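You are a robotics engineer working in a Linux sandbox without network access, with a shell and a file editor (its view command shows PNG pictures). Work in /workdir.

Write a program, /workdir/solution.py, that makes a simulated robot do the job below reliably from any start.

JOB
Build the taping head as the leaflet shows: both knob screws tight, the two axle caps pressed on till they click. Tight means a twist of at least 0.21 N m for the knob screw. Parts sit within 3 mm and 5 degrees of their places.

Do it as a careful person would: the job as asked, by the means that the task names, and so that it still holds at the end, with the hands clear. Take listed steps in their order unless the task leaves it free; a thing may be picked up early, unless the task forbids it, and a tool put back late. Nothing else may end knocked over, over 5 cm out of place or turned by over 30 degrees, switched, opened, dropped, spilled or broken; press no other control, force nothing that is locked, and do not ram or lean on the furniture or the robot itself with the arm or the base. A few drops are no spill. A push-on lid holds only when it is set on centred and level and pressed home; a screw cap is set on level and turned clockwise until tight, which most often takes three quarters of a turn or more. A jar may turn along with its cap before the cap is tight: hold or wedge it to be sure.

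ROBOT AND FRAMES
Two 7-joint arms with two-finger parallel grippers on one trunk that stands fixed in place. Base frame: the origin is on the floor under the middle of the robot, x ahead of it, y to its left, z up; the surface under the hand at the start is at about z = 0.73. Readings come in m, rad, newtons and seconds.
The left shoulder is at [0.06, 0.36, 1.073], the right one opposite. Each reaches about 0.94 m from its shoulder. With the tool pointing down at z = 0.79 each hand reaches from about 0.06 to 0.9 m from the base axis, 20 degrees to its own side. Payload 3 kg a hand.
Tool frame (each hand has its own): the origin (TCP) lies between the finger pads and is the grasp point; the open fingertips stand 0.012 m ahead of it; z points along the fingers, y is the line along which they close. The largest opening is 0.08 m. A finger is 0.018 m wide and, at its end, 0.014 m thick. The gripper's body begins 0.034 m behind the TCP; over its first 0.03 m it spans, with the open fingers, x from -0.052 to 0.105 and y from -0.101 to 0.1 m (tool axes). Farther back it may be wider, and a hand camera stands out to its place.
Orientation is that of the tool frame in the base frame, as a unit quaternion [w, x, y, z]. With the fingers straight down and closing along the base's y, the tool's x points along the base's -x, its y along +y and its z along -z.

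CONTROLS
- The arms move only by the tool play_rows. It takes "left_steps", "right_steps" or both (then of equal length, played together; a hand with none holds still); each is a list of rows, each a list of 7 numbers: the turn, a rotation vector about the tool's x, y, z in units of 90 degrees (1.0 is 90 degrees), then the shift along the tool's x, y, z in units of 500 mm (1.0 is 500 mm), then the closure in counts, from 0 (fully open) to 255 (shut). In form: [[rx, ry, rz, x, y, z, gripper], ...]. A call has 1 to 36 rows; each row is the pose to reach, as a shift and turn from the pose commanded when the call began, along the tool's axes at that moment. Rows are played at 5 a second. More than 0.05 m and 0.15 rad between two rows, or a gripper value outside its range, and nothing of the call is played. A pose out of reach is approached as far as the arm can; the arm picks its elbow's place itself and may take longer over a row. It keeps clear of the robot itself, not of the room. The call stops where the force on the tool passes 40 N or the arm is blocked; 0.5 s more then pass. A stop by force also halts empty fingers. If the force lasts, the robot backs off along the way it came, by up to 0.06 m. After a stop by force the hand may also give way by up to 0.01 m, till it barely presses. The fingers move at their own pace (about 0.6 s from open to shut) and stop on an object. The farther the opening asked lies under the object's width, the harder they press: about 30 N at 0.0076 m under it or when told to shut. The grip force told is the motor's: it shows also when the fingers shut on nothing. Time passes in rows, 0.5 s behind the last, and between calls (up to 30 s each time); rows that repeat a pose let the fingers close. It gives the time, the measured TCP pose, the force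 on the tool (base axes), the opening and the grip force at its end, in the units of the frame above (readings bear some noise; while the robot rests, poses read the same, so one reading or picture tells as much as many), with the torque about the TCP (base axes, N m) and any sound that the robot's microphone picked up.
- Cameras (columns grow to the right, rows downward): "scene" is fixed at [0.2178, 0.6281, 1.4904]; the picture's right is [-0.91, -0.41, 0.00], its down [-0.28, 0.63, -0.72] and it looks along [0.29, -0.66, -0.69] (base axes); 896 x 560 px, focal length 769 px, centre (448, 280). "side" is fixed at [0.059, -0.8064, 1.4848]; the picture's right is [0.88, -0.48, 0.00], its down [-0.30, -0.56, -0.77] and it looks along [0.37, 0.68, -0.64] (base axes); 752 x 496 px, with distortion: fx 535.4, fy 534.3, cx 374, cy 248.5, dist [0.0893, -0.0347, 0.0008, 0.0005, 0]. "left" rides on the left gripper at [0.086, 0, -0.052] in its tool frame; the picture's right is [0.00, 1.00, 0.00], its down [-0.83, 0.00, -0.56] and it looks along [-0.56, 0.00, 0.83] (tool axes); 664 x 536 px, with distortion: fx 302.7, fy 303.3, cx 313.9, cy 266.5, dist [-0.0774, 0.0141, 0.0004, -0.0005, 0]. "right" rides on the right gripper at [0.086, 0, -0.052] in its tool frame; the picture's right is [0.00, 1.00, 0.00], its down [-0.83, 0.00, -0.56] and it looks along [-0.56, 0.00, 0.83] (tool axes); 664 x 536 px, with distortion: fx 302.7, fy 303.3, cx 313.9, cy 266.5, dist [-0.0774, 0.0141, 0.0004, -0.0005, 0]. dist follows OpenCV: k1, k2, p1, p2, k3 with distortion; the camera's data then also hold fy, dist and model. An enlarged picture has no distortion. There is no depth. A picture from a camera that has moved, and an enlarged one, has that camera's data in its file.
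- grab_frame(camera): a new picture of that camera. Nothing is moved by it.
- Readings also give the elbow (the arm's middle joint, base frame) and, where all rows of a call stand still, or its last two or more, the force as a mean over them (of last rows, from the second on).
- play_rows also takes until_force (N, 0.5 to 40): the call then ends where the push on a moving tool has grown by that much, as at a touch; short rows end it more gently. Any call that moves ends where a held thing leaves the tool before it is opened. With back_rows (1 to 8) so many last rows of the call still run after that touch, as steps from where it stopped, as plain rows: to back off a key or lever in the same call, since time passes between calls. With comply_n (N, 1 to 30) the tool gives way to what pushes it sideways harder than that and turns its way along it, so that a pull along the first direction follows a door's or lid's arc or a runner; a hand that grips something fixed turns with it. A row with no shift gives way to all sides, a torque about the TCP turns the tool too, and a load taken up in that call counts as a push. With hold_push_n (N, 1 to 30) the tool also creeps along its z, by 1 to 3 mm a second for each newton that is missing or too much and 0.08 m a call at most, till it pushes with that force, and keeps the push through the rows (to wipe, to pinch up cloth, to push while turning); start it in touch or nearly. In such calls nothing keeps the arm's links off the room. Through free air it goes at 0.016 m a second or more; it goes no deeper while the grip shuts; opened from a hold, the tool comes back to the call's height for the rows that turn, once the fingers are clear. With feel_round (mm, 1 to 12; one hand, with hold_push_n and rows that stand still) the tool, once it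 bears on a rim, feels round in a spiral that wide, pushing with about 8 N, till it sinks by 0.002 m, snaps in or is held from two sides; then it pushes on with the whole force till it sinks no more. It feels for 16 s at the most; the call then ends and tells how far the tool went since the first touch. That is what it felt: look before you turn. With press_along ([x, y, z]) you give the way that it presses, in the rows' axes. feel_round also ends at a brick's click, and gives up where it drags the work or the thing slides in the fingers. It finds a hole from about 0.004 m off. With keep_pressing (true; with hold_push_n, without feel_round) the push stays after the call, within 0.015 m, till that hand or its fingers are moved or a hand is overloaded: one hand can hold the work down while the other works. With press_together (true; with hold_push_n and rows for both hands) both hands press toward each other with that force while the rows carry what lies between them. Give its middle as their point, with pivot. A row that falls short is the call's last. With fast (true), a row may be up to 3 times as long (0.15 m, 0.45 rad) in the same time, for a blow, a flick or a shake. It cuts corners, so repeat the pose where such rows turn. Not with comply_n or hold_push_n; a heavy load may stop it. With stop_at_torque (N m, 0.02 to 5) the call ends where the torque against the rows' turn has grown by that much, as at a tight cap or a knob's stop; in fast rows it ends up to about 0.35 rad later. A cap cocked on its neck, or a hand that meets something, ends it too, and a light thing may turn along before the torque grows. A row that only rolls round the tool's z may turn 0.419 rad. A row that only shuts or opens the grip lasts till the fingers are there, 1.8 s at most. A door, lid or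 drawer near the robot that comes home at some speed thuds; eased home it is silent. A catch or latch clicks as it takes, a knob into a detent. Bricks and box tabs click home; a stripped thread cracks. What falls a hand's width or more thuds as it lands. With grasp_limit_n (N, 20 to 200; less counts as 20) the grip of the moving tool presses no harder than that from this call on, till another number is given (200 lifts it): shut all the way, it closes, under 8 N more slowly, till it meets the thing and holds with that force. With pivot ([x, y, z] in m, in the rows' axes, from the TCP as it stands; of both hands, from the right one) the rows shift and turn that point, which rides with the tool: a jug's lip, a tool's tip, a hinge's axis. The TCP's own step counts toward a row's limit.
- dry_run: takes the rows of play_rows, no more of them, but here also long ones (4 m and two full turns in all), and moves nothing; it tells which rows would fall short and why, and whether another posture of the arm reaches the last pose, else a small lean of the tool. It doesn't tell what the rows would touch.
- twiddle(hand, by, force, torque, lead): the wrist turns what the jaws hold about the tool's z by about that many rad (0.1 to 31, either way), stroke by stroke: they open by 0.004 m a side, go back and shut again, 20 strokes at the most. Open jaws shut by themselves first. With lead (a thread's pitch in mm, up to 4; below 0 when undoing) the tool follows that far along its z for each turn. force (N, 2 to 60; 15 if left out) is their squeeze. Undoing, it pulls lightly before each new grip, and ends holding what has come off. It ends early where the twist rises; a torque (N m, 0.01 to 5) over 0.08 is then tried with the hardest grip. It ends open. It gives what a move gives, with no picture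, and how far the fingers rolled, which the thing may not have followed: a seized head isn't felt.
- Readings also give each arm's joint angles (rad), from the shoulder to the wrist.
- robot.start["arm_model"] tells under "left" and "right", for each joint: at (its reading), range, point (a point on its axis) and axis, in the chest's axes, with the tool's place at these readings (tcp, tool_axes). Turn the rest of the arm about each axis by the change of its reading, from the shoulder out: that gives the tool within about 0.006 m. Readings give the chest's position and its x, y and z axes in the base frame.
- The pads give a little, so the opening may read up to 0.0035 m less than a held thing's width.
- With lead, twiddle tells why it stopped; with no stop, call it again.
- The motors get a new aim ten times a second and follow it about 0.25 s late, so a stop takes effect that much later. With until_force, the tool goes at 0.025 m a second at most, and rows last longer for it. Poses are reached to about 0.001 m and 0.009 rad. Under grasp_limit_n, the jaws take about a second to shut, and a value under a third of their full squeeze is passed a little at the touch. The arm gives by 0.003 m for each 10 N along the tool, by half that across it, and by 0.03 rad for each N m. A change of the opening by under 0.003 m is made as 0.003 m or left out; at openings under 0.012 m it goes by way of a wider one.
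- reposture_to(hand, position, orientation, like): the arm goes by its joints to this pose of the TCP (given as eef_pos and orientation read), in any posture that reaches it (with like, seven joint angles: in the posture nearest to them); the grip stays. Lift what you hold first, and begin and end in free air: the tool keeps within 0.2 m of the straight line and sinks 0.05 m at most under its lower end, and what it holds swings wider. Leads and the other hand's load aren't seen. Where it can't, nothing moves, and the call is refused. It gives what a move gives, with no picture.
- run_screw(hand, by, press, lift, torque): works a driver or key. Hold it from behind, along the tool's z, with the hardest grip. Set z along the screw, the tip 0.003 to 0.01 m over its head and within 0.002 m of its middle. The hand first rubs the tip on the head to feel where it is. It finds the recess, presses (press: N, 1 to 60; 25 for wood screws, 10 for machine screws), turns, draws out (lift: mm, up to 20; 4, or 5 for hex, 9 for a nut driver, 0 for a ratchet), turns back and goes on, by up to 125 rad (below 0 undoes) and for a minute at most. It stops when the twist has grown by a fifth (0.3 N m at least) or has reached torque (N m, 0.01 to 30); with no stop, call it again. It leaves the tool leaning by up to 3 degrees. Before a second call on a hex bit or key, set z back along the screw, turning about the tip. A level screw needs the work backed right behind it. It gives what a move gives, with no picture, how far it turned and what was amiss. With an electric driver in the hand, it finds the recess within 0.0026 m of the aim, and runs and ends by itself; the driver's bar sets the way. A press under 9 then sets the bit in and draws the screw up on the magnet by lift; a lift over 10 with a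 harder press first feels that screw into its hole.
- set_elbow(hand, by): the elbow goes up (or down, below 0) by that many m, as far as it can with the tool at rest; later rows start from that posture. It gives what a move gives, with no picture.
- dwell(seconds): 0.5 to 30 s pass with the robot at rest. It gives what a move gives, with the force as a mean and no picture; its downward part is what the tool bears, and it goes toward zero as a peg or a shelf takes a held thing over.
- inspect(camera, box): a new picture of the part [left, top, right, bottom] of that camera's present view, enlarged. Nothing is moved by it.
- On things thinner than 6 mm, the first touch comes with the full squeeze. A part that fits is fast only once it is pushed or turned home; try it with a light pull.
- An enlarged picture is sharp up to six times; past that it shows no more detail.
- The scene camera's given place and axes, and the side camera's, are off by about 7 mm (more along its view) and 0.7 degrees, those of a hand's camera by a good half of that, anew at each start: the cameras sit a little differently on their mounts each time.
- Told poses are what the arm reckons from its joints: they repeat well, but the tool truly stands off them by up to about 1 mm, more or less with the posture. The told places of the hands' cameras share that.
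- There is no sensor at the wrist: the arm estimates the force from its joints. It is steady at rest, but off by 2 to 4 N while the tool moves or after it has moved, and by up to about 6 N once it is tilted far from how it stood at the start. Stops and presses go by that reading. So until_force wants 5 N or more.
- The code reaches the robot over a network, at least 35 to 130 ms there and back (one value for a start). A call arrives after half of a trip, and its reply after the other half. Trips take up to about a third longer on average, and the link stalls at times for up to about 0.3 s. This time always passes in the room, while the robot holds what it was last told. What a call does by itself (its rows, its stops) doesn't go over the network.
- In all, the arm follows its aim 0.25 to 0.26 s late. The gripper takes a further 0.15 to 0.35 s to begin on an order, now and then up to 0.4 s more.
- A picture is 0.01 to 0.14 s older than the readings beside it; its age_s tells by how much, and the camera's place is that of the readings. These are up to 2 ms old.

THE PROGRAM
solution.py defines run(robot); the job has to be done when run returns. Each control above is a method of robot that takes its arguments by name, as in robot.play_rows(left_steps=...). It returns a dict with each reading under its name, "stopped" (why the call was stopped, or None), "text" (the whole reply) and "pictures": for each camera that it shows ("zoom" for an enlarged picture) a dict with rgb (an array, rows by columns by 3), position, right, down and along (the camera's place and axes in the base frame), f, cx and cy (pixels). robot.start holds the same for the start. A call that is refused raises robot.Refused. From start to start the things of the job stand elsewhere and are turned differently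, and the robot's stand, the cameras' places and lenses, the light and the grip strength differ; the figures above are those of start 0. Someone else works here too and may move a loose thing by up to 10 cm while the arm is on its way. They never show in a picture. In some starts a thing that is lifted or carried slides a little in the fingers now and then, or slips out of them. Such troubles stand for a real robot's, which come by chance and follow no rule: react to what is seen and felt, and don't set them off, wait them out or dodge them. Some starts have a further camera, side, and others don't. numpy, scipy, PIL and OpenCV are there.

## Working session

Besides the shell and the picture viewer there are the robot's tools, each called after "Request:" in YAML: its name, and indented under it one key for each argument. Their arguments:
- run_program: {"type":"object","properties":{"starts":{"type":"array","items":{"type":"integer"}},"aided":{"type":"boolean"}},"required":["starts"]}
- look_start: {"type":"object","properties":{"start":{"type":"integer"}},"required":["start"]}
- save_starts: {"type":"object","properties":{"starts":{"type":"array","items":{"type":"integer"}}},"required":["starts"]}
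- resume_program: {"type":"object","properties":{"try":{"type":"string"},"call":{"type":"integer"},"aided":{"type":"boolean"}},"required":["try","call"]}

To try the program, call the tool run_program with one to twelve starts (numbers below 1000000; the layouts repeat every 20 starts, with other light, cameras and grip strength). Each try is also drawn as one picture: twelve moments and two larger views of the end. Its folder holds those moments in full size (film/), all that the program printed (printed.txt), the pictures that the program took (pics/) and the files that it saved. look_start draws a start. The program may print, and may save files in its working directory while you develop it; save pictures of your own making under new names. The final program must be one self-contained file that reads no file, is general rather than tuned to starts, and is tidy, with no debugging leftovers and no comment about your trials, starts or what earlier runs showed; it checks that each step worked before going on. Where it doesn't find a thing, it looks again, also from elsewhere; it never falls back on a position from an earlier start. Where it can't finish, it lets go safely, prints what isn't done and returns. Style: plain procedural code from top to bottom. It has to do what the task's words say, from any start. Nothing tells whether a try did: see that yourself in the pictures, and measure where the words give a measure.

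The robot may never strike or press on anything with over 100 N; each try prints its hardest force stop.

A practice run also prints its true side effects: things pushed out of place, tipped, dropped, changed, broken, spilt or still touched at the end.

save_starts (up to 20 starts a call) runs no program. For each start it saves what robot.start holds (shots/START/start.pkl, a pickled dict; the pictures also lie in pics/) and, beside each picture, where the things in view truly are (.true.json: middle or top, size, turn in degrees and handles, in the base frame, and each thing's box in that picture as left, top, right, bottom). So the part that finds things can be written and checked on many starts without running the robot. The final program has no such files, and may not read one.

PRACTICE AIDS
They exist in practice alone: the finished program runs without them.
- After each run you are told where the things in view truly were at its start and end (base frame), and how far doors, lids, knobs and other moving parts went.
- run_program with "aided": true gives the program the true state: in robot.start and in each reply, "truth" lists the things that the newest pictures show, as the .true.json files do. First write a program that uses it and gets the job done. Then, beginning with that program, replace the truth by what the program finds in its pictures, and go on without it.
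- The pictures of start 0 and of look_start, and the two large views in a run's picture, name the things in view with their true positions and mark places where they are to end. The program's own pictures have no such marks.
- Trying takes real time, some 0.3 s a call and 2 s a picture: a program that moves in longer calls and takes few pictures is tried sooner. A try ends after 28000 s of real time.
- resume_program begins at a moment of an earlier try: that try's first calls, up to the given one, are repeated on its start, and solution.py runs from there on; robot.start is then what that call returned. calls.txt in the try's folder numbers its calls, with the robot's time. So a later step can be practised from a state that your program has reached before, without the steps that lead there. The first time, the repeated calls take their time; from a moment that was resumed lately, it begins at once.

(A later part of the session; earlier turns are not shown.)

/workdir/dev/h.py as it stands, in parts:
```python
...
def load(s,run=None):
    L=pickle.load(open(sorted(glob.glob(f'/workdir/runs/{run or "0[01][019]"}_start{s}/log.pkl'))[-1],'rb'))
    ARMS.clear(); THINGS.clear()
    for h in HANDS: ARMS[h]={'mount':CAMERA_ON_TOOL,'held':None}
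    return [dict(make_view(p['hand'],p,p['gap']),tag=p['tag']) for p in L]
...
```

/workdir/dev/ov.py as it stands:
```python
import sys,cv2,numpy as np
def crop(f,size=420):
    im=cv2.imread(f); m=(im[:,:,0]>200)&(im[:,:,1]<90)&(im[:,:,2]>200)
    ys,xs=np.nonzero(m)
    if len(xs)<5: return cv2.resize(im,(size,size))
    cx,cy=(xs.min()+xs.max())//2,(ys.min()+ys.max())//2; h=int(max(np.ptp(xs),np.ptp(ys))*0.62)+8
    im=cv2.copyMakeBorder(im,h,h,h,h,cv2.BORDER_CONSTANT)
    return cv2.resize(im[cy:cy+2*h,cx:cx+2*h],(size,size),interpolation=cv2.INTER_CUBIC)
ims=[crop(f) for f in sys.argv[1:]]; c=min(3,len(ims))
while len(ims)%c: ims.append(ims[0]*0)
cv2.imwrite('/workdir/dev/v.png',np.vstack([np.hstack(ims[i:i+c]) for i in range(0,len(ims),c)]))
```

```bash
cd /workdir; N=60 python dev/sum.py 016_start41 016_start44
```

```text
##### 016_start41 [561 765s] end | Stopped: the guide roller was not found again. / Not fitted: guide roller, guide roller, guide roller, wiper roller, tape chute, spacer sleeve, spacer sleeve, cover plate, knob screw, knob screw, axle
  0 lower bush | [77 126s] play_rows {'until_force': 10} | stopped in row 27 (left hand): force | F [0.0, -0.5, -0.3] M [0.14, -0.14, 0.09] gap 0.0149 z 0.8057
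  0 lower bush | [77 126s] FORCED DROP lower bush
  0 lower bush | [80 130s] > look_for (lower bush@[0.33 0.023 0.798])
  0 lower bush | [89 143s] find lower bush ['[0.283 0.022 0.74 ] 0.75/1.64 t0', '[0.282 0.022 0.739] 0.50/1.16 t180', '[0.282 0.02 0.741] 0.45/1.10 t119']
  0 lower bush | [115 171s] play_rows {'until_force': 8} | stopped in row 4 (left hand): force | F [0.1, 0.8, 0.0] M [-0.19, 0.16, 0.14] gap 0.0149 z 0.8426
  0 lower bush | [126 180s] play_rows {'until_force': 8} | stopped in row 4 (left hand): force | F [0.0, 1.1, -0.4] M [-0.18, 0.23, 0.16] gap 0.0149 z 0.8425
  0 lower bush | [137 189s] play_rows {'until_force': 8} | stopped in row 4 (left hand): force | F [0.1, 0.6, -0.4] M [0.04, 0.0, 0.05] gap 0.0149 z 0.8426
  0 lower bush | [138 191s] < put = None cpu0.8
  0 lower bush | [138 191s] > set_aside left
  0 lower bush | [172 225s] play_rows {'until_force': 8} | stopped in row 4 (left hand): force | F [0.5, 1.0, 0.7] M [-0.13, 0.29, 0.05] gap 0.0149 z 0.8434
  0 lower bush | [183 234s] play_rows {'until_force': 8} | stopped in row 4 (left hand): force | F [-1.4, 0.9, 0.5] M [-0.09, 0.2, 0.09] gap 0.0149 z 0.8427
  0 lower bush | [194 242s] play_rows {'until_force': 8} | stopped in row 4 (left hand): force | F [0.0, 1.7, 0.5] M [-0.18, 0.23, 0.12] gap 0.0149 z 0.8428
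  0 lower bush | [195 244s] < put = None cpu0.8
  0 lower bush | [195 244s] > set_aside left
  0 lower bush | [229 278s] play_rows {'until_force': 8} | stopped in row 5 (left hand): force | F [-0.3, 0.9, 0.2] M [0.03, 0.2, 0.18] gap 0.0149 z 0.8419
  0 lower bush | [243 292s] fit gap_over lower bush share 0.69 n159 d[ 0. 0.3 -0.4] r[-0.2 -0.1 -0. ]
  0 lower bush | [243 292s] fit gap_over lower bush share 0.71 n159 d[-0.1 0.5 -3.7] r[-0.2 -0.1 -0. ]
  0 lower bush | [243 292s] fit gap_over lower bush share 0.72 n160 d[-0.2 0.8 -7.1] r[-0.2 -0.1 -0. ]
  0 lower bush | [243 292s] fit gap_over lower bush share 0.46 n160 d[-0.2 0.8 -7.2] r[ 0.2 -0. -0. ]
  0 lower bush | [243 292s] fit gap_over lower bush share 0.19 n159 d[ 0.3 -0. 1.5] r[0. 0. 0.]
  0 lower bush | [243 292s] fit gap_over lower bush share 0.25 n159 d[ 0.1 0.1 -1. ] r[ 0.1 -0. -0. ]
  0 lower bush | [243 292s] fit gap_over lower bush share 0.19 n159 d[-0.1 0.1 -2. ] r[ 0. -0.1 0. ]
  0 lower bush | [243 292s] fit gap_over lower bush share 0.13 n159 d[-0. -0.1 -0.3] r[-0. -0. 0.]
  0 lower bush | [243 292s] fit gap_over lower bush share 0.15 n157 d[0. 0. 0.6] r[ 0. -0. 0.]
  0 lower bush | [243 292s] fit gap_over lower bush share 0.18 n159 d[-0.1 0.2 -2.2] r[-0. -0. -0.]
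  0 lower bush | [243 292s] fit gap_over lower bush share 0.14 n157 d[-0.3 -0. -2.3] r[-0. -0. 0.]
  0 lower bush | [243 292s] fit gap_over lower bush share 0.10 n155 d[ 0. -0.2 0.8] r[-0. 0. -0.]
  0 lower bush | [243 292s] fit gap_over lower bush share 0.12 n155 d[ 0.1 0. -1. ] r[-0. -0. 0.]
  0 lower bush | [243 292s] fit gap_over lower bush share 0.12 n155 d[ 0.1 -0.1 -0.5] r[-0. 0. -0.]
  0 lower bush | [243 292s] fit gap_over lower bush share 0.11 n156 d[-0.1 0.2 -2.4] r[ 0. -0. 0.]
  0 lower bush | [243 292s] fit gap_over lower bush share 0.10 n157 d[-0.1 0.1 -3.2] r[-0. -0. 0.]
  0 lower bush | [243 292s] fit gap_over lower bush share 0.15 n176 d[ 0.1 -0.2 -0.6] r[0.1 0. 0. ]
  0 lower bush | [243 292s] fit gap_over lower bush share 0.07 n176 d[-0. -0.1 0.1] r[ 0. -0. 0.]
  0 lower bush | [243 292s] fit gap_over lower bush share 0.09 n176 d[ 0.2 -0. 0.7] r[ 0. 0. -0.]
  0 lower bush | [243 292s] fit gap_over lower bush share 0.05 n176 d[-0. 0. -0.1] r[-0. -0. -0.]
  0 lower bush | [243 292s] fit gap_over lower bush share 0.07 n174 d[-0. -0. 1.2] r[-0. 0. -0.]
  0 lower bush | [243 292s] fit gap_over lower bush share 0.10 n172 d[-0.1 -0.1 0.8] r[0. 0. 0.]
  1 press | [259 319s] FORCED DROP press
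  1 press | [262 323s] > look_for (press@[0.472 0.189 0.797])
  1 press | [271 338s] find press ['[0.481 0.167 0.754] 0.93/1.62 t90']
  1 press | [324 417s] play_rows {'until_force': 8} | stopped in row 26 (right hand): force | F [0.7, 1.3, -0.5] M [-0.26, 0.3, -0.15] gap 0.0472 z 0.8075
  2 upper bush | [344 451s] FORCED DROP upper bush
  2 upper bush | [347 456s] > look_for (upper bush@[0.363 0.142 0.777])
  2 upper bush | [358 476s] find upper bush ['[0.367 0.148 0.741] 0.80/1.56 t61', '[0.368 0.152 0.738] 0.47/1.13 t0', '[0.368 0.149 0.738] 0.38/1.07 t180']
  2 upper bush | [411 542s] fit gap_over upper bush share 0.76 n92 d[ 0.2 0.5 -3.4] r[-0.1 -0. -0. ]
  2 upper bush | [411 542s] fit gap_over upper bush share 0.74 n92 d[ 0.1 0.7 -7. ] r[-0.1 -0. -0. ]
  2 upper bush | [411 542s] fit gap_over upper bush share 0.35 n92 d[ 0.3 0.7 -2.9] r[-0.1 0. -0. ]
  2 upper bush | [411 542s] fit gap_over upper bush share 0.23 n100 d[-0.1 -0.2 -0.2] r[ 0. 0. -0.]
  2 upper bush | [411 542s] fit gap_over upper bush share 0.22 n100 d[-0.1 0.2 -3.6] r[-0. 0. -0.]
  2 upper bush | [411 542s] fit gap_over upper bush share 0.25 n102 d[-0.6 0.1 -0.5] r[ 0. -0. 0.]
  2 upper bush | [411 542s] fit gap_over upper bush share 0.26 n104 d[ 0. 0. -1.3] r[ 0. 0. -0.]
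  2 upper bush | [411 542s] fit gap_over upper bush share 0.17 n107 d[ 0.4 -0.2 2.8] r[ 0. 0. -0.]
  2 upper bush | [411 542s] fit gap_over upper bush share 0.21 n108 d[-0.3 -0.4 0.7] r[-0. -0.1 0. ]
  3 guide | [427 569s] FORCED DROP guide
  3 guide | [430 574s] > look_for (guide@[0.614 0.233 0.783])
  3 guide | [439 588s] find guide ['[0.802 0.067 0.742] 0.45/0.77 t90', '[0.438 0.014 0.763] 0.51/0.75 t0', '[0.625 0.195 0.742] 0.35/0.73 t90']
  3 guide | [442 594s] fit measure_thing guide share 0.00 n0 d[0. 0. 0.] r[0. 0. 0.]
  3 guide | [445 598s] fit measure_thing guide share 0.00 n0 d[0. 0. 0.] r[0. 0. 0.]
  3 guide | [448 603s] fit measure_thing guide share 0.50 n123 d[5.3 3. 0.1] r[0. 0. 5.1]
  3 guide | [451 608s] fit measure_thing guide share 0.52 n104 d[ 3.5 2.3 -0.1] r[-0. -0. 7.8]
  ... 78
##### 016_start44 [190 286s] end | Stopped: no way was found to take the press roller to its place. / Not fitted: press roller, upper flanged bush, guide roller, guide roller, guide roller, wiper roller, tape chute, spacer sleeve, spac
  0 lower bush | [91 139s] FORCED DROP lower bush
  0 lower bush | [94 143s] > look_for (lower bush@[0.453 0.152 0.797])
  0 lower bush | [105 163s] find lower bush ['[0.41 0.139 0.74 ] 0.70/1.58 t0', '[0.411 0.138 0.74 ] 0.44/1.11 t119', '[0.41 0.139 0.738] 0.43/1.10 t180']
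  0 lower bush | [134 198s] fit gap_over lower bush share 0.69 n158 d[-0.1 -0. 0.6] r[-0.2 -0. 0. ]
  0 lower bush | [134 198s] fit gap_over lower bush share 0.71 n157 d[-0.2 0.3 -2.3] r[-0.2 -0. 0. ]
  0 lower bush | [134 198s] fit gap_over lower bush share 0.68 n157 d[-0.3 0.6 -5.6] r[-0.2 0. 0. ]
  0 lower bush | [134 198s] fit gap_over lower bush share 0.65 n158 d[-0.4 0.7 -9. ] r[-0.1 -0. 0. ]
  0 lower bush | [134 198s] fit gap_over lower bush share 0.44 n158 d[-0.4 0.9 -7.6] r[ 0.1 -0. 0. ]
  0 lower bush | [134 198s] fit gap_over lower bush share 0.29 n155 d[ 0. -0.1 0.1] r[-0. 0. -0.]
  0 lower bush | [134 198s] fit gap_over lower bush share 0.16 n155 d[ 0.1 -0.6 1.5] r[-0. 0. -0.]
  0 lower bush | [134 198s] fit gap_over lower bush share 0.18 n158 d[-0.2 -0.2 0. ] r[-0. 0.1 0. ]
  0 lower bush | [134 198s] fit gap_over lower bush share 0.15 n157 d[-0.2 0.1 -2.4] r[-0. 0.1 -0. ]
  0 lower bush | [134 198s] fit gap_over lower bush share 0.18 n156 d[ 0. -0.1 -0.3] r[-0. 0. -0.]
  0 lower bush | [134 198s] fit gap_over lower bush share 0.15 n158 d[-0.2 0.1 -0.5] r[ 0. -0. 0.]
  0 lower bush | [134 198s] fit gap_over lower bush share 0.18 n157 d[-0.1 0.4 -2.6] r[ 0. 0. -0.]
  0 lower bush | [134 198s] fit gap_over lower bush share 0.11 n157 d[ 0.1 0.4 -4. ] r[-0. -0. 0.]
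  0 lower bush | [134 198s] fit gap_over lower bush share 0.10 n156 d[ 0. -0.2 0.6] r[ 0. 0. -0.]
  0 lower bush | [134 198s] fit gap_over lower bush share 0.12 n158 d[ 0. 0.2 -2.4] r[-0. 0. -0.]
  0 lower bush | [134 198s] fit gap_over lower bush share 0.07 n158 d[ 0.1 0.3 -4.3] r[-0. 0. 0.]
  0 lower bush | [134 198s] fit gap_over lower bush share 0.11 n177 d[-0. -0.3 -0.7] r[ 0. 0. -0.]
  0 lower bush | [134 198s] fit gap_over lower bush share 0.07 n176 d[-0.3 -0.2 1.1] r[ 0. -0. -0.]
  0 lower bush | [134 198s] fit gap_over lower bush share 0.07 n175 d[-0.1 0.1 -1.8] r[-0. 0. -0.]
  0 lower bush | [134 198s] fit gap_over lower bush share 0.02 n175 d[ 0. -0.2 2.5] r[ 0. 0. -0.]
  0 lower bush | [134 198s] fit gap_over lower bush share 0.02 n175 d[ 0. -0.2 0.8] r[-0.1 -0. 0. ]
  0 lower bush | [134 198s] fit gap_over lower bush share 0.02 n174 d[ 0. 0.1 -1.7] r[-0. -0. 0.]
  1 press | [143 206s] fit measure_thing press share 0.06 n192 d[2.2 1.6 0. ] r[ 0. -0. 0.]
  1 press | [145 209s] > look_for (press@[0.614 0.217 0.759])
  1 press | [154 223s] find press ['[0.651 0.128 0.759] 0.89/1.42 t0']
  1 press | [157 229s] < take = False cpu1.2
  1 press | [173 256s] FORCED DROP press
  1 press | [176 260s] > look_for (press@[0.635 0.124 0.798])
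  1 press | [185 273s] find press ['[0.656 0.13 0.754] 0.84/1.51 t90']
  ... 32
```

```bash
cd /workdir; grep -v "fit gap_over" runs/016_start41/log.txt | sed -n '/===== step 0/,/===== step 1 /p' | cut -c1-210 | sed 's/the force on the tool changed by as much as was asked.*got/force/' | head -60
```

```text
[61 84s] ===== step 0 lower bush
[63 84s] < next_move = (lower bush@[0.338 0.024 0.74 ], left, [0.3376 0.0244 0.749 ]y1t0.0, ([0.432  0.0321 0.7851]y-269t0.0), head@[ 0.443 -0.012  0.78 ]) cpu0.3
[63 84s] > take  left lower bush@[0.338 0.024 0.74 ] [0.     0.     0.0185]y0t0.0
[69 107s]  fit measure_thing lower bush share 0.99 n187 d[ 0.2 -0.9  0.3] r[-0.  -0.   1.1]
[71 109s]  fit measure_thing lower bush share 0.99 n172 d[-0.5  0.1 -0.1] r[-0.  -0.  -0.1]
[73 112s]   play_rows {'until_force': 10} |  | F [0.7, 0.5, -0.4] M [-0.16, 0.17, 0.08] gap 0.0281 z 0.7496
[74 114s]  < grasp = True cpu0.0
[75 117s] < take = True cpu0.3
[77 126s] play_rows {'until_force': 10} | stopped in row 27 (left hand): force | F [0
[77 126s] FORCED DROP lower bush
[80 130s] > look_for  (lower bush@[0.33  0.023 0.798])
[89 143s]  find lower bush ['[0.283 0.022 0.74 ] 0.75/1.64 t0', '[0.282 0.022 0.739] 0.50/1.16 t180', '[0.282 0.02  0.741] 0.45/1.10 t119']
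[89 143s]     truly [([0.282, 0.023, 0.739], 0), ([0.367, 0.151, 0.739], 180)]
[92 149s]   fit measure_thing lower bush share 0.99 n188 d[ 0.1 -0.1  0.4] r[-0.   0.  -1.7]
[92 149s]  < confirmed = (lower bush@[0.283 0.022 0.74 ]) cpu0.1
[92 149s] < look_for = None cpu1.7
[94 149s] < next_move = (lower bush@[0.283 0.022 0.74 ], left, [0.2827 0.0217 0.7495]y-85t0.0, ([0.432  0.0321 0.7851]y-269t0.0), head@[ 0.443 -0.012  0.78 ]) cpu0.3
[94 149s] > take  left lower bush@[0.283 0.022 0.74 ] [ 0.     -0.      0.0185]y0t0.0
[99 153s]  fit measure_thing lower bush share 0.98 n188 d[-0.4  0.2  0.1] r[-0.  -0.   0.2]
[101 155s]  fit measure_thing lower bush share 0.99 n172 d[-0.   0.3 -0.2] r[-0.  -0.   0.4]
[103 159s]   play_rows {'until_force': 10} |  | F [-0.8, 1.1, -0.5] M [-0.07, 0.02, 0.16] gap 0.0281 z 0.7499
[104 160s]  < grasp = True cpu0.0
[105 163s] < take = True cpu0.2
[105 163s] > put  left head@[ 0.443 -0.012  0.78 ] ([0.044  0.01   0.0547]y0t0.0)
[109 166s]   fit grip lower bush share 0.97 n109 d[ 0.  -0.3  0.1] r[-0. -0. -0.] TRUE d[0.3 0.2 1. ] tilt 0 vs 1.1
[110 166s]   fit measure_thing head share 0.91 n601 d[-0.1 -0.   0.2] r[-0.  -0.1  0. ]
[112 168s]   fit grip lower bush share 0.97 n110 d[-0.2  0.1 -0.1] r[-0. -0.  0.] TRUE d[ 0.3 -0.6  1.1] tilt 0 vs 1.4
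[113 168s]   fit measure_thing head share 0.92 n532 d[ 0.2 -0.  -0.1] r[-0.  0.  0.]
[114 169s]  < line_up = [0.4321 0.032  0.7851]y-69t0.1 cpu0.2
[115 171s]  play_rows {'until_force': 8} | stopped in row 4 (left hand): force | F [0
[120 175s]   fit grip lower bush share 0.94 n110 d[0.  0.1 0.1] r[ 0. -0.  0.] TRUE d[ 0.7 -0.   0.7] tilt 0 vs 1.6
[121 175s]   fit measure_thing head share 0.91 n600 d[-0.1  0.1  0.3] r[-0. -0. -0.]
[123 176s]   fit grip lower bush share 0.95 n110 d[0.1 0.1 0. ] r[ 0. -0.  0.] TRUE d[ 0.8 -0.3  1. ] tilt 1 vs 1.8
[124 176s]   fit measure_thing head share 0.91 n531 d[-0.   0.1 -0.2] r[ 0.  0. -0.]
[125 178s]  < line_up = [0.432  0.0322 0.7852]y-69t0.1 cpu0.2
[126 180s]  play_rows {'until_force': 8} | stopped in row 4 (left hand): force | F [0
[131 184s]   fit grip lower bush share 0.96 n110 d[ 0.1 -0.1  0.1] r[-0. -0.  0.] TRUE d[0.7 0.  0.9] tilt 1 vs 2.0
[132 184s]   fit measure_thing head share 0.91 n601 d[-0.   0.1 -0. ] r[-0.  0.  0.]
[134 185s]   fit grip lower bush share 0.96 n110 d[-0.1  0.3 -0. ] r[0. 0. 0.] TRUE d[ 0.5 -0.5  1.3] tilt 1 vs 2.2
[135 185s]   fit measure_thing head share 0.92 n527 d[ 0.2 -0.4 -0.2] r[ 0.  0. -0.]
[136 187s]  < line_up = [0.4321 0.032  0.785 ]y-69t0.1 cpu0.2
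[137 189s]  play_rows {'until_force': 8} | stopped in row 4 (left hand): force | F [0
[138 191s] < put = None cpu0.8
[138 191s] > set_aside  left
[138 191s]  > put  left None ([0.58 0.16 0.73]y0t0.0, [ 0.58 -0.12  0.73]y0t0.0, [0.42 0.22 0.73]y0t0.0, [0.62 0.22 0.73]y0t0.0, [ 0.6  -0.3   0.73]y0t0.0)
[142 193s]    fit grip lower bush share 0.97 n110 d[ 0.  -0.2 -0.1] r[-0. -0.  0.] TRUE d[ 1.  -0.3  1.3] tilt 1 vs 2.3
[144 196s]    fit grip lower bush share 0.99 n108 d[ 0.1  0.3 -0. ] r[ 0. -0.  0.] TRUE d[ 0.4 -0.5  0.4] tilt 1 vs 2.5
[145 197s]   < line_up = [ 0.34 -0.14  0.73]y-100t0.0 cpu0.1
[146 199s]   play_rows {'until_force': 8} |  | F [-1.0, 0.0, 2.7] M [0.03, 0.2, 0.12] gap 0.0149 z 0.7501
[146 199s]  < put = [ 0.34 -0.14  0.73]y-100t0.0 cpu0.2
[146 199s]  > leave  left [ 0.34 -0.14  0.73]y-100t0.0
[149 203s]   fit measure_thing lower bush share 0.99 n188 d[ 0.3 -0.3  0.4] r[-0.   0.   0.2]
[149 203s]  < leave = None cpu0.1
[149 203s] < set_aside = None cpu0.3
[151 203s] < next_move = (lower bush@[ 0.34  -0.14   0.739], left, [ 0.3403 -0.1403  0.7489]y-100t0.0, ([0.4321 0.032  0.785 ]y-269t0.1), head@[ 0.443 -0.012  0.78 ]) cpu0.3
[151 203s] > take  left lower bush@[ 0.34  -0.14   0.739] [0.     0.     0.0185]y0t0.0
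[156 207s]  fit measure_thing lower bush share 1.00 n188 d[0.  0.3 0.4] r[-0.   0.   0.2]
[158 209s]  fit measure_thing lower bush share 0.98 n172 d[-0.1  0.4  0.2] r[-0. -0. -0.]
[160 212s]   play_rows {'until_force': 10} |  | F [0.5, 1.5, 0.3] M [-0.09, 0.1, 0.13] gap 0.0281 z 0.7498
[161 213s]  < grasp = True cpu0.0
```

```bash
cd /workdir; ls runs/016_start41/ | head -80 | tr '\n' ' '; python dev/ov.py $(ls runs/016_start41/o01[01]*.jpg | head -9)
```

```text
calls.txt film film.png log.txt o0069_lowerbush.jpg o0071_lowerbush.jpg o0092_lowerbush.jpg o0099_lowerbush.jpg o0101_lowerbush.jpg o0109_lowerbush.jpg o0110_head.jpg o0112_lowerbush.jpg o0113_head.jpg o0120_lowerbush.jpg o0121_head.jpg o0123_lowerbush.jpg o0124_head.jpg o0131_lowerbush.jpg o0132_head.jpg o0134_lowerbush.jpg o0135_head.jpg o0142_lowerbush.jpg o0144_lowerbush.jpg o0149_lowerbush.jpg o0156_lowerbush.jpg o0158_lowerbush.jpg o0166_lowerbush.jpg o0167_head.jpg o0169_lowerbush.jpg o0170_head.jpg o0177_lowerbush.jpg o0178_head.jpg o0180_lowerbush.jpg o0181_head.jpg o0188_lowerbush.jpg o0189_head.jpg o0191_lowerbush.jpg o0192_head.jpg o0199_lowerbush.jpg o0201_lowerbush.jpg o0206_lowerbush.jpg o0213_lowerbush.jpg o0215_lowerbush.jpg o0223_lowerbush.jpg o0224_head.jpg o0226_lowerbush.jpg o0227_head.jpg o0234_lowerbush.jpg o0235_head.jpg o0237_lowerbush.jpg o0238_head.jpg o0243_head.jpg o0243_lowerbush.jpg o0250_press.jpg o0252_press.jpg o0274_press.jpg o0281_guide.jpg o0283_guide.jpg o0291_guide.jpg o0293_guide.jpg o0298_guide.jpg o0307_press.jpg o0309_press.jpg o0318_press.jpg o0319_head.jpg o0321_press.jpg o0322_head.jpg o0328_head.jpg o0328_press.jpg o0335_upperbush.jpg o0337_upperbush.jpg o0361_upperbush.jpg o0368_upperbush.jpg o0370_upperbush.jpg o0378_upperbush.jpg o0380_upperbush.jpg o0385_upperbush.jpg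 o0392_upperbush.jpg o0394_upperbush.jpg o0402_upperbush.jpg 
```

```bash
cd /workdir; r=runs/016_start41; python dev/ov.py $r/o0101_lowerbush.jpg $r/o0112_lowerbush.jpg $r/o0113_head.jpg $r/o0226_lowerbush.jpg $r/o0227_head.jpg $r/o0243_lowerbush.jpg; grep -v "fit gap_over" runs/016_start41/log.txt | sed -n '/^\[20[0-9]/,/===== step 1 /p' | cut -c1-210 | sed 's/the force on the tool changed by as much as was asked.*got/force/' | head -60; sed -n 108,118p $r/calls.txt | cut -c1-400
```

```text
[201 249s]    fit grip lower bush share 0.99 n110 d[0. 0. 0.] r[-0. -0. -0.] TRUE d[ 0.1 -0.5  1.2] tilt 1 vs 2.5
[202 250s]   < line_up = [ 0.34 -0.14  0.73]y-100t0.0 cpu0.1
[203 252s]   play_rows {'until_force': 8} |  | F [0.1, 1.6, 1.7] M [-0.21, 0.19, 0.09] gap 0.0149 z 0.7498
[203 252s]  < put = [ 0.34 -0.14  0.73]y-100t0.0 cpu0.2
[203 252s]  > leave  left [ 0.34 -0.14  0.73]y-100t0.0
[206 257s]   fit measure_thing lower bush share 0.98 n188 d[-0.1 -0.5  0.4] r[-0.   0.  -0.1]
[206 257s]  < leave = None cpu0.1
[206 257s] < set_aside = None cpu0.3
[208 257s] < next_move = (lower bush@[ 0.34  -0.141  0.739], left, [ 0.3399 -0.1405  0.7489]y-100t0.0, ([0.432  0.0322 0.7852]y-269t0.1), head@[ 0.443 -0.012  0.78 ]) cpu0.3
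[208 257s] > take  left lower bush@[ 0.34  -0.141  0.739] [-0.      0.      0.0185]y0t0.0
[213 260s]  fit measure_thing lower bush share 0.97 n188 d[0.1 0.3 0.3] r[-0.   0.  -0.2]
[215 262s]  fit measure_thing lower bush share 0.99 n171 d[-0.1  0.4 -0.1] r[-0.  -0.  -1.7]
[217 265s]   play_rows {'until_force': 10} |  | F [0.7, 2.0, 0.9] M [-0.16, 0.09, 0.16] gap 0.0281 z 0.7495
[218 266s]  < grasp = True cpu0.0
[219 270s] < take = True cpu0.2
[219 270s] > put  left head@[ 0.443 -0.012  0.78 ] ([0.044  0.01   0.0547]y0t0.0)
[223 272s]   fit grip lower bush share 0.96 n105 d[-0.5 -0.3 -0.6] r[-0. -0. -0.] TRUE d[ 0.5 -0.4  1.3] tilt 0 vs 1.1
[224 272s]   fit measure_thing head share 0.90 n600 d[ 0.1 -0.2  0. ] r[-0. -0. -0.]
[226 274s]   fit grip lower bush share 0.98 n106 d[0.  0.3 0. ] r[ 0. -0. -0.] TRUE d[ 0.2 -0.2  1. ] tilt 0 vs 1.4
[227 274s]   fit measure_thing head share 0.90 n523 d[-0.1  0.3  0.1] r[ 0.  0. -0.]
[228 276s]  < line_up = [0.432  0.0322 0.7853]y-69t0.1 cpu0.2
[229 278s]  play_rows {'until_force': 8} | stopped in row 5 (left hand): force | F [-
[234 281s]   fit grip lower bush share 0.96 n105 d[ 0.1 -0.4  0.1] r[-0. -0. -0.] TRUE d[ 1.  -0.5  0.6] tilt 0 vs 1.6
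[235 281s]   fit measure_thing head share 0.91 n595 d[-0.1 -0.1 -0.1] r[ 0. -0.  0.]
[237 283s]   fit grip lower bush share 0.95 n106 d[-0.1  0.3 -0. ] r[ 0. -0. -0.] TRUE d[ 0.7 -0.7  1. ] tilt 0 vs 1.9
[238 283s]   fit measure_thing head share 0.91 n522 d[ 0.3 -0.2  0.1] r[-0. -0. -0.]
[239 285s]  < line_up = [0.4322 0.032  0.7853]y-69t0.1 cpu0.2
[240 288s]  play_rows {'until_force': 8} |  | F [0.7, 4.0, -0.1] M [-0.15, 0.2, 0.11] gap 0.0149 z 0.8037
[240 288s] < put = [0.4322 0.032  0.7853]y-69t0.1 cpu0.5
[243 292s]   fit measure_thing head share 0.92 n602 d[-0.2  0.1 -0.1] r[-0.  0. -0.]
[243 292s]  < gap_over = -0.00035330721077586613 cpu0.6
[243 292s] < finish = True cpu0.6
[243 292s] ===== step 1 press
108 165.9 s play_rows
109 166.0 s inspect
110 166.1 s inspect
111 167.6 s play_rows
112 167.7 s inspect
113 167.8 s inspect
114 169.3 s play_rows
115 170.8 s play_rows
116 172.8 s play_rows
117 172.9 s dry_run
118 173.0 s dry_run
```

View /workdir/dev/v.png

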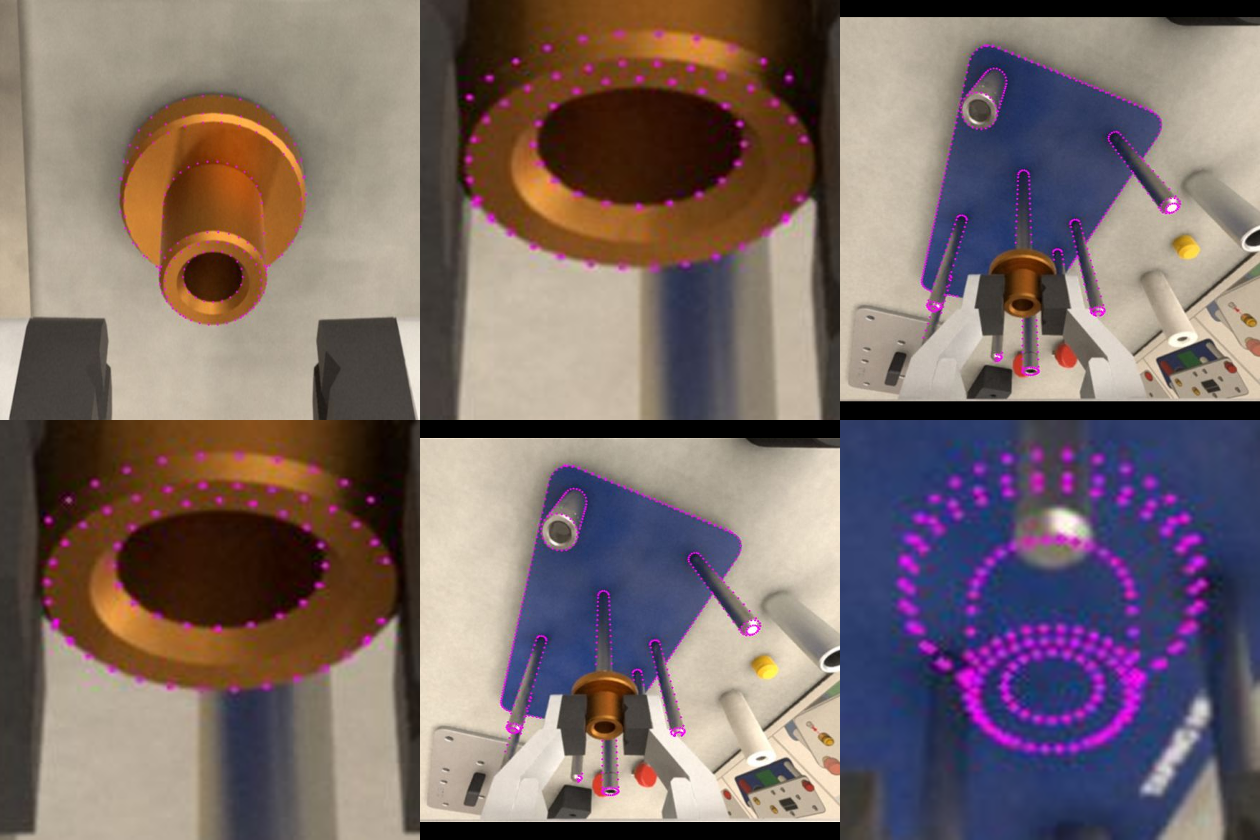

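```bash
cd /workdir; ls runs/016_start41/pics | sed -n 20,60p | tr '\n' ' '; cat > dev/t12.py <<'E'
import json,glob,os,cv2,numpy as np
fs=sorted(glob.glob('/workdir/runs/016_start41/pics/*zoom.json'),key=lambda f:int(os.path.basename(f).split('_')[0]))
for f in fs[10:45]:
    p=json.load(open(f)); print(os.path.basename(f),{k:(np.round(v,4).tolist() if k!='camera' and not isinstance(v,str) else v) for k,v in p.items() if k in('position','f','cx','cy','age_s','width','height','size')})
print(p)
E
python dev/t12.py
```

```text
027_right.png 030_right.json 030_right.png 034_right.json 034_right.png 038_zoom.json 038_zoom.png 041_zoom.json 041_zoom.png 045_zoom.json 045_zoom.png 048_zoom.json 048_zoom.png 052_zoom.json 052_zoom.png 060_zoom.json 060_zoom.png 063_zoom.json 063_zoom.png 067_zoom.json 067_zoom.png 070_zoom.json 070_zoom.png 074_zoom.json 074_zoom.png 083_left.json 083_left.png 084_zoom.json 084_zoom.png 087_zoom.json 087_zoom.png 102_left.json 102_left.png 105_left.json 105_left.png 109_left.json 109_left.png 112_zoom.json 112_zoom.png 119_left.json 119_left.png 084_zoom.json {'position': [0.2523, 0.0238, 0.9254], 'f': 1784.7, 'cx': 346.1, 'cy': 580.3, 'age_s': 0.013}
087_zoom.json {'position': [0.2519, 0.0212, 0.8233], 'f': 1294.1, 'cx': 337.8, 'cy': 55.8, 'age_s': 0.029}
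112_zoom.json {'position': [0.3004, 0.1058, 1.0332], 'f': 1755.5, 'cx': 348.7, 'cy': 829.3, 'age_s': 0.013}
120_zoom.json {'position': [0.2756, 0.1076, 0.9247], 'f': 1790.5, 'cx': 334.1, 'cy': 584.4, 'age_s': 0.026}
122_zoom.json {'position': [0.2747, 0.1082, 0.8236], 'f': 1294.1, 'cx': 337.8, 'cy': 51.4, 'age_s': 0.033}
131_zoom.json {'position': [0.4004, 0.1135, 0.931], 'f': 1102.3, 'cx': 340.7, 'cy': -71.1, 'age_s': 0.026}
132_zoom.json {'position': [0.4004, 0.1134, 0.931], 'f': 401.0, 'cx': 305.1, 'cy': 286.4, 'age_s': 0.033}
134_zoom.json {'position': [0.4014, 0.1128, 0.9055], 'f': 1102.3, 'cx': 338.8, 'cy': -71.1, 'age_s': 0.025}
135_zoom.json {'position': [0.4014, 0.1128, 0.9055], 'f': 363.6, 'cx': 293.2, 'cy': 259.6, 'age_s': 0.022}
143_zoom.json {'position': [0.4007, 0.1133, 0.9316], 'f': 1102.3, 'cx': 338.8, 'cy': -71.1, 'age_s': 0.043}
144_zoom.json {'position': [0.4007, 0.1133, 0.9316], 'f': 401.5, 'cx': 306.6, 'cy': 287.1, 'age_s': 0.03}
146_zoom.json {'position': [0.4012, 0.1135, 0.9056], 'f': 1102.3, 'cx': 338.8, 'cy': -71.1, 'age_s': 0.032}
147_zoom.json {'position': [0.4012, 0.1135, 0.9057], 'f': 363.8, 'cx': 293.8, 'cy': 258.2, 'age_s': 0.039}
155_zoom.json {'position': [0.4004, 0.1128, 0.9325], 'f': 1102.3, 'cx': 338.8, 'cy': -71.1, 'age_s': 0.04}
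156_zoom.json {'position': [0.4003, 0.1128, 0.9325], 'f': 401.7, 'cx': 308.1, 'cy': 285.6, 'age_s': 0.013}
158_zoom.json {'position': [0.4014, 0.1126, 0.9047], 'f': 1102.3, 'cx': 338.8, 'cy': -71.1, 'age_s': 0.039}
159_zoom.json {'position': [0.4014, 0.1126, 0.9046], 'f': 360.7, 'cx': 292.7, 'cy': 259.0, 'age_s': 0.023}
167_zoom.json {'position': [0.3542, -0.0546, 0.931], 'f': 1102.3, 'cx': 338.8, 'cy': -71.1, 'age_s': 0.045}
169_zoom.json {'position': [0.3553, -0.0542, 0.8173], 'f': 1102.3, 'cx': 338.8, 'cy': -71.1, 'age_s': 0.021}
175_zoom.json {'position': [0.3551, -0.054, 0.9248], 'f': 1786.7, 'cx': 340.0, 'cy': 574.8, 'age_s': 0.023}
182_zoom.json {'position': [0.3549, -0.0551, 0.925], 'f': 1792.0, 'cx': 346.2, 'cy': 584.7, 'age_s': 0.032}
184_zoom.json {'position': [0.3547, -0.0546, 0.8232], 'f': 1294.1, 'cx': 342.2, 'cy': 51.4, 'age_s': 0.039}
193_zoom.json {'position': [0.402, 0.1118, 0.9312], 'f': 1094.6, 'cx': 340.6, 'cy': -66.8, 'age_s': 0.028}
194_zoom.json {'position': [0.402, 0.1118, 0.9312], 'f': 398.8, 'cx': 306.8, 'cy': 286.3, 'age_s': 0.025}
197_zoom.json {'position': [0.4008, 0.1124, 0.9056], 'f': 1098.0, 'cx': 338.8, 'cy': -69.8, 'age_s': 0.028}
198_zoom.json {'position': [0.4008, 0.1124, 0.9056], 'f': 361.9, 'cx': 296.1, 'cy': 256.9, 'age_s': 0.035}
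205_zoom.json {'position': [0.4007, 0.1119, 0.9314], 'f': 1094.6, 'cx': 338.8, 'cy': -66.8, 'age_s': 0.022}
206_zoom.json {'position': [0.4007, 0.1119, 0.9314], 'f': 398.6, 'cx': 306.0, 'cy': 286.3, 'age_s': 0.029}
208_zoom.json {'position': [0.4006, 0.1119, 0.9052], 'f': 1098.0, 'cx': 338.8, 'cy': -69.8, 'age_s': 0.021}
209_zoom.json {'position': [0.4006, 0.1118, 0.9052], 'f': 361.9, 'cx': 296.1, 'cy': 259.6, 'age_s': 0.028}
217_zoom.json {'position': [0.4004, 0.1124, 0.9305], 'f': 1098.0, 'cx': 338.8, 'cy': -69.8, 'age_s': 0.015}
218_zoom.json {'position': [0.4004, 0.1124, 0.9305], 'f': 398.8, 'cx': 306.7, 'cy': 283.3, 'age_s': 0.022}
220_zoom.json {'position': [0.4007, 0.1124, 0.9056], 'f': 1102.3, 'cx': 340.7, 'cy': -71.1, 'age_s': 0.044}
221_zoom.json {'position': [0.4008, 0.1124, 0.9056], 'f': 361.8, 'cx': 294.1, 'cy': 259.6, 'age_s': 0.018}
229_zoom.json {'position': [0.3548, -0.0546, 0.9317], 'f': 1098.0, 'cx': 338.8, 'cy': -69.8, 'age_s': 0.04}
{'position': [0.3548, -0.0546, 0.9317], 'right': [0.9858, -0.168, -0.0009], 'down': [-0.138, -0.8129, 0.5658], 'along': [-0.0957, -0.5576, -0.8246], 'f': 1098.0, 'cx': 338.8, 'cy': -69.8, 'age_s': 0.04}
```

```bash
cd /workdir; cat > dev/t12.py <<'E'
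import json,glob,os,cv2,numpy as np
r='/workdir/runs/016_start41/pics/'
ims=[]
for n in (143,146,155,158,205,208):
    im=cv2.imread(r+f'{n}_zoom.png'); print(im.shape)
    for x in range(0,im.shape[1],50): cv2.line(im,(x,0),(x,im.shape[0]),(255,0,255),1)
    ims.append(im)
o=np.vstack([np.hstack(ims[i:i+2]) for i in (0,2,4)])
cv2.imwrite('/workdir/dev/v.png',cv2.resize(o,None,fx=0.8,fy=0.8,interpolation=cv2.INTER_AREA))
def g(n): return cv2.imread(r+f'{n}_zoom.png',0).astype(np.float32)
for a,b in ((143,146),(146,155),(155,158),(205,208)):
    A,B=g(a),g(b); h,w=A.shape
    for name,(x0,x1,y0,y1) in {'bush':(w//2-60,w//2+60,250,480),'lfinger':(60,240,200,500),'rfinger':(w-240,w-60,200,500)}.items():
        print(a,b,name,np.round(cv2.phaseCorrelate(A[y0:y1,x0:x1],B[y0:y1,x0:x1],cv2.createHanningWindow((x1-x0,y1-y0),cv2.CV_32F))[0],1),end=' | ')
    print()
E
python dev/t12.py
```

```text
(536, 664, 3)
(536, 664, 3)
(536, 664, 3)
(536, 664, 3)
(536, 664, 3)
(536, 664, 3)
143 146 bush [ 0.1 -0.1] | 143 146 lfinger [-0.1 -0.1] | 143 146 rfinger [ 0.1 -0. ] | 
146 155 bush [ 0. -0.] | 146 155 lfinger [ 0. -0.] | 146 155 rfinger [-0.1  0. ] | 
155 158 bush [-0.  0.] | 155 158 lfinger [-0.1  0.1] | 155 158 rfinger [0.1 0. ] | 
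205 208 bush [ 0.  -1.6] | 205 208 lfinger [-0.6 -1.4] | 205 208 rfinger [ 0.8 -1.6] | 
```

View /workdir/dev/v.png

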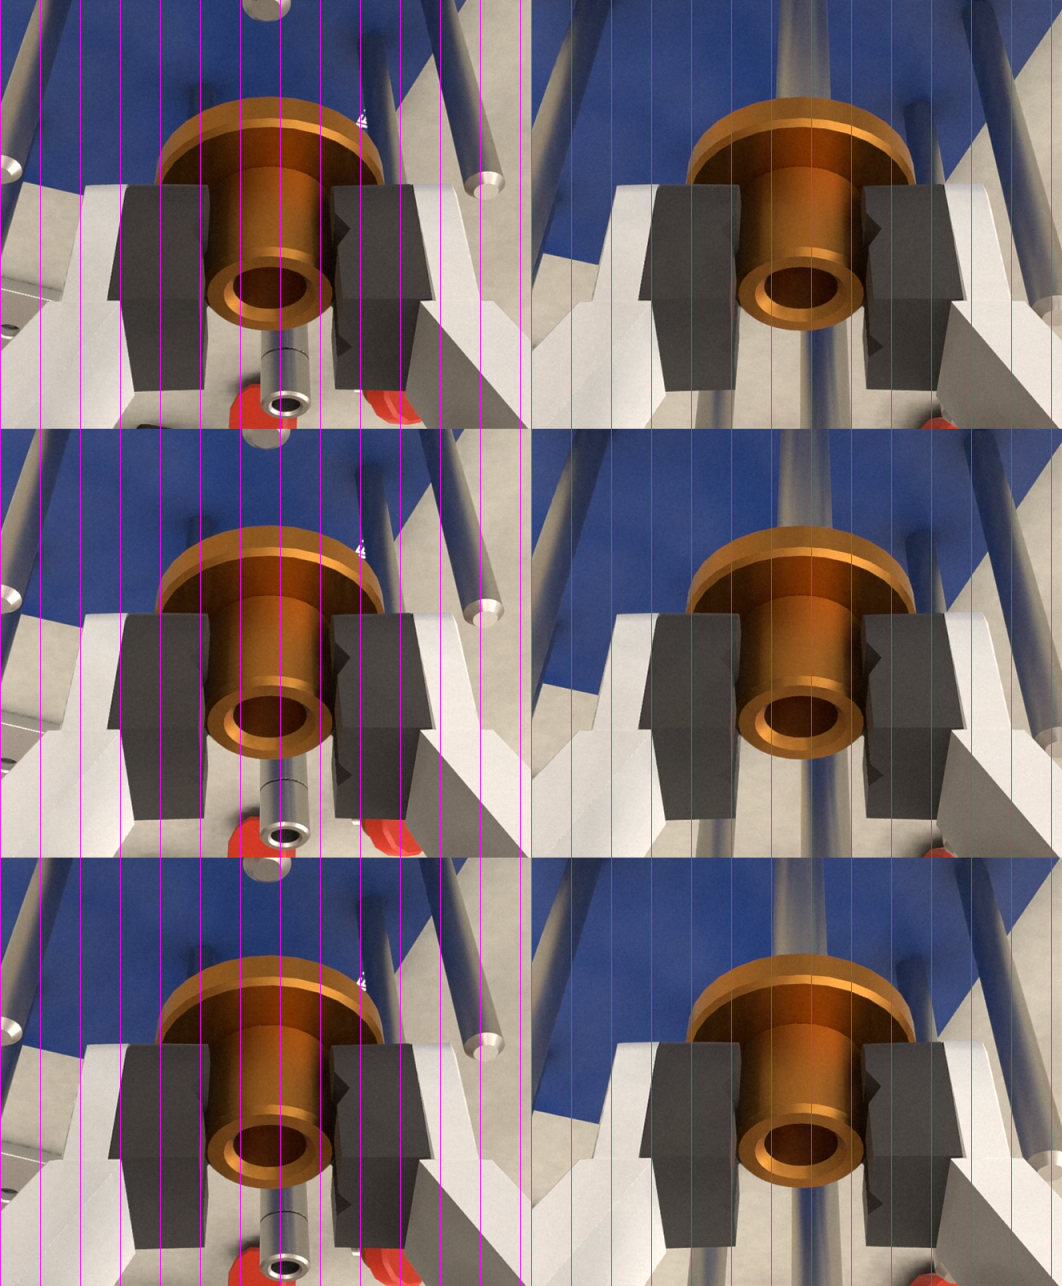

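```bash
cd /workdir; r=runs/016_start41; sed -n '/===== step 3/,$p' $r/log.txt | cut -c1-260 | head -50; python dev/ov.py $(ls $r/o04[4-9]*guide.jpg | head -9)
```

```text
[411 542s] ===== step 3 guide
[413 542s] < next_move = (guide@[0.62  0.22  0.764], left, [0.6204 0.2196 0.7875]y-60t0.0, ([ 0.4023 -0.1003  0.7444]y-269t0.1), head@[ 0.443 -0.012  0.78 ]) cpu1.0
[413 542s] > take  left guide@[0.62  0.22  0.764] [0.    0.    0.057]y0t0.0
[418 548s]  fit measure_thing guide share 0.97 n140 d[-0.1  0.   0.1] r[-0.  -0.  -0.9]
[420 550s]  fit measure_thing guide share 0.99 n136 d[-0.2  0.2 -0.1] r[-0.  -0.  -0.4]
[422 553s]   play_rows {'until_force': 10} |  | F [0.0, 0.9, 0.4] M [-0.11, 0.13, 0.02] gap 0.0363 z 0.7876
[423 554s]  < grasp = True cpu0.0
[424 558s] < take = True cpu0.2
[426 567s] play_rows {'until_force': 10} |  | F [-0.9, 1.6, 0.5] M [0.19, -0.15, 0.11] gap 0.0231 z 0.8218
[427 569s] play_rows {'until_force': 10} |  | F [1.3, 1.1, 1.6] M [0.11, 0.12, 0.23] gap 0.0231 z 0.8017
[427 569s] FORCED DROP guide
[430 574s] > look_for  (guide@[0.614 0.233 0.783])
[439 588s]  find guide ['[0.802 0.067 0.742] 0.45/0.77 t90', '[0.438 0.014 0.763] 0.51/0.75 t0', '[0.625 0.195 0.742] 0.35/0.73 t90']
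[439 588s]     truly [([0.632, 0.201, 0.742], 90), ([0.603, -0.039, 0.763], 0), ([0.703, 0.215, 0.763], 0)]
[442 594s]   fit measure_thing guide share 0.00 n0 d[0. 0. 0.] r[0. 0. 0.]
[445 598s]   fit measure_thing guide share 0.00 n0 d[0. 0. 0.] r[0. 0. 0.]
[448 603s]   fit measure_thing guide share 0.50 n123 d[5.3 3.  0.1] r[0.  0.  5.1]
[451 608s]   fit measure_thing guide share 0.52 n104 d[ 3.5  2.3 -0.1] r[-0.  -0.   7.8]
[451 608s]  < confirmed = () cpu0.2
[477 636s]  find guide ['[0.448 0.037 0.763] 0.63/1.07 t0', '[0.426 0.044 0.763] 0.55/1.05 t0', '[0.437 0.019 0.763] 0.54/0.97 t0', '[0.964 0.15  0.742] 0.41/0.89 t90', '[0.963 0.183 0.742] 0.40/0.82 t90']
[477 636s]     truly [([0.632, 0.201, 0.742], 90), ([0.603, -0.039, 0.763], 0), ([0.703, 0.215, 0.763], 0)]
[480 644s]   fit measure_thing guide share 0.00 n0 d[0. 0. 0.] r[0. 0. 0.]
[483 648s]   fit measure_thing guide share 0.00 n0 d[0. 0. 0.] r[0. 0. 0.]
[486 653s]   fit measure_thing guide share 0.00 n0 d[0. 0. 0.] r[0. 0. 0.]
[489 657s]   fit measure_thing guide share 0.00 n0 d[0. 0. 0.] r[0. 0. 0.]
[494 667s]   fit measure_thing guide share 0.39 n124 d[ 6.4 -3.   0.1] r[-0.   0.  -0.1]
[497 672s]   fit measure_thing guide share 0.39 n124 d[4.2 1.5 0.1] r[0.  0.  0.2]
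[500 676s]   fit measure_thing guide share 0.42 n107 d[-2.8  0.3 -0. ] r[ 0.   0.  -1.3]
[503 680s]   fit measure_thing guide share 0.42 n124 d[-2.3  3.5 -0. ] r[-0.  -0.  -1.2]
[503 680s]  < confirmed = () cpu0.3
[529 711s]  find guide ['[0.445 0.038 0.763] 0.64/1.11 t0', '[0.434 0.046 0.763] 0.41/0.84 t0', '[ 0.709 -0.116  0.763] 0.43/0.83 t0', '[ 0.972 -0.184  0.742] 0.38/0.81 t90', '[0.971 0.597 0.742] 0.36/0.81 t90']
[529 711s]     truly [([0.632, 0.201, 0.742], 90), ([0.603, -0.039, 0.763], 0), ([0.703, 0.215, 0.763], 0)]
[532 720s]   fit measure_thing guide share 0.00 n0 d[0. 0. 0.] r[0. 0. 0.]
[535 724s]   fit measure_thing guide share 0.00 n0 d[0. 0. 0.] r[0. 0. 0.]
[540 733s]   fit measure_thing guide share 0.43 n107 d[-3.4  1.2 -0.1] r[-0.   0.  -0.9]
[543 737s]   fit measure_thing guide share 0.43 n124 d[-2.7  2.5 -0.1] r[-0.   0.  -0.6]
[548 743s]   fit measure_thing guide share 0.28 n123 d[ 2.1 -4.5  0. ] r[ 0.  -0.  -0.4]
[551 748s]   fit measure_thing guide share 0.27 n106 d[ 0.8  0.6 -0. ] r[ 0.  -0.   0.6]
[556 756s]   fit measure_thing guide share 0.41 n108 d[-1.4 -1.5  0.1] r[ 0.   0.  -2.1]
[559 761s]   fit measure_thing guide share 0.30 n124 d[-1.7  2.6 -0. ] r[-0.   0.  -1.9]
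[559 761s]  < confirmed = () cpu0.4
[561 765s] end
```

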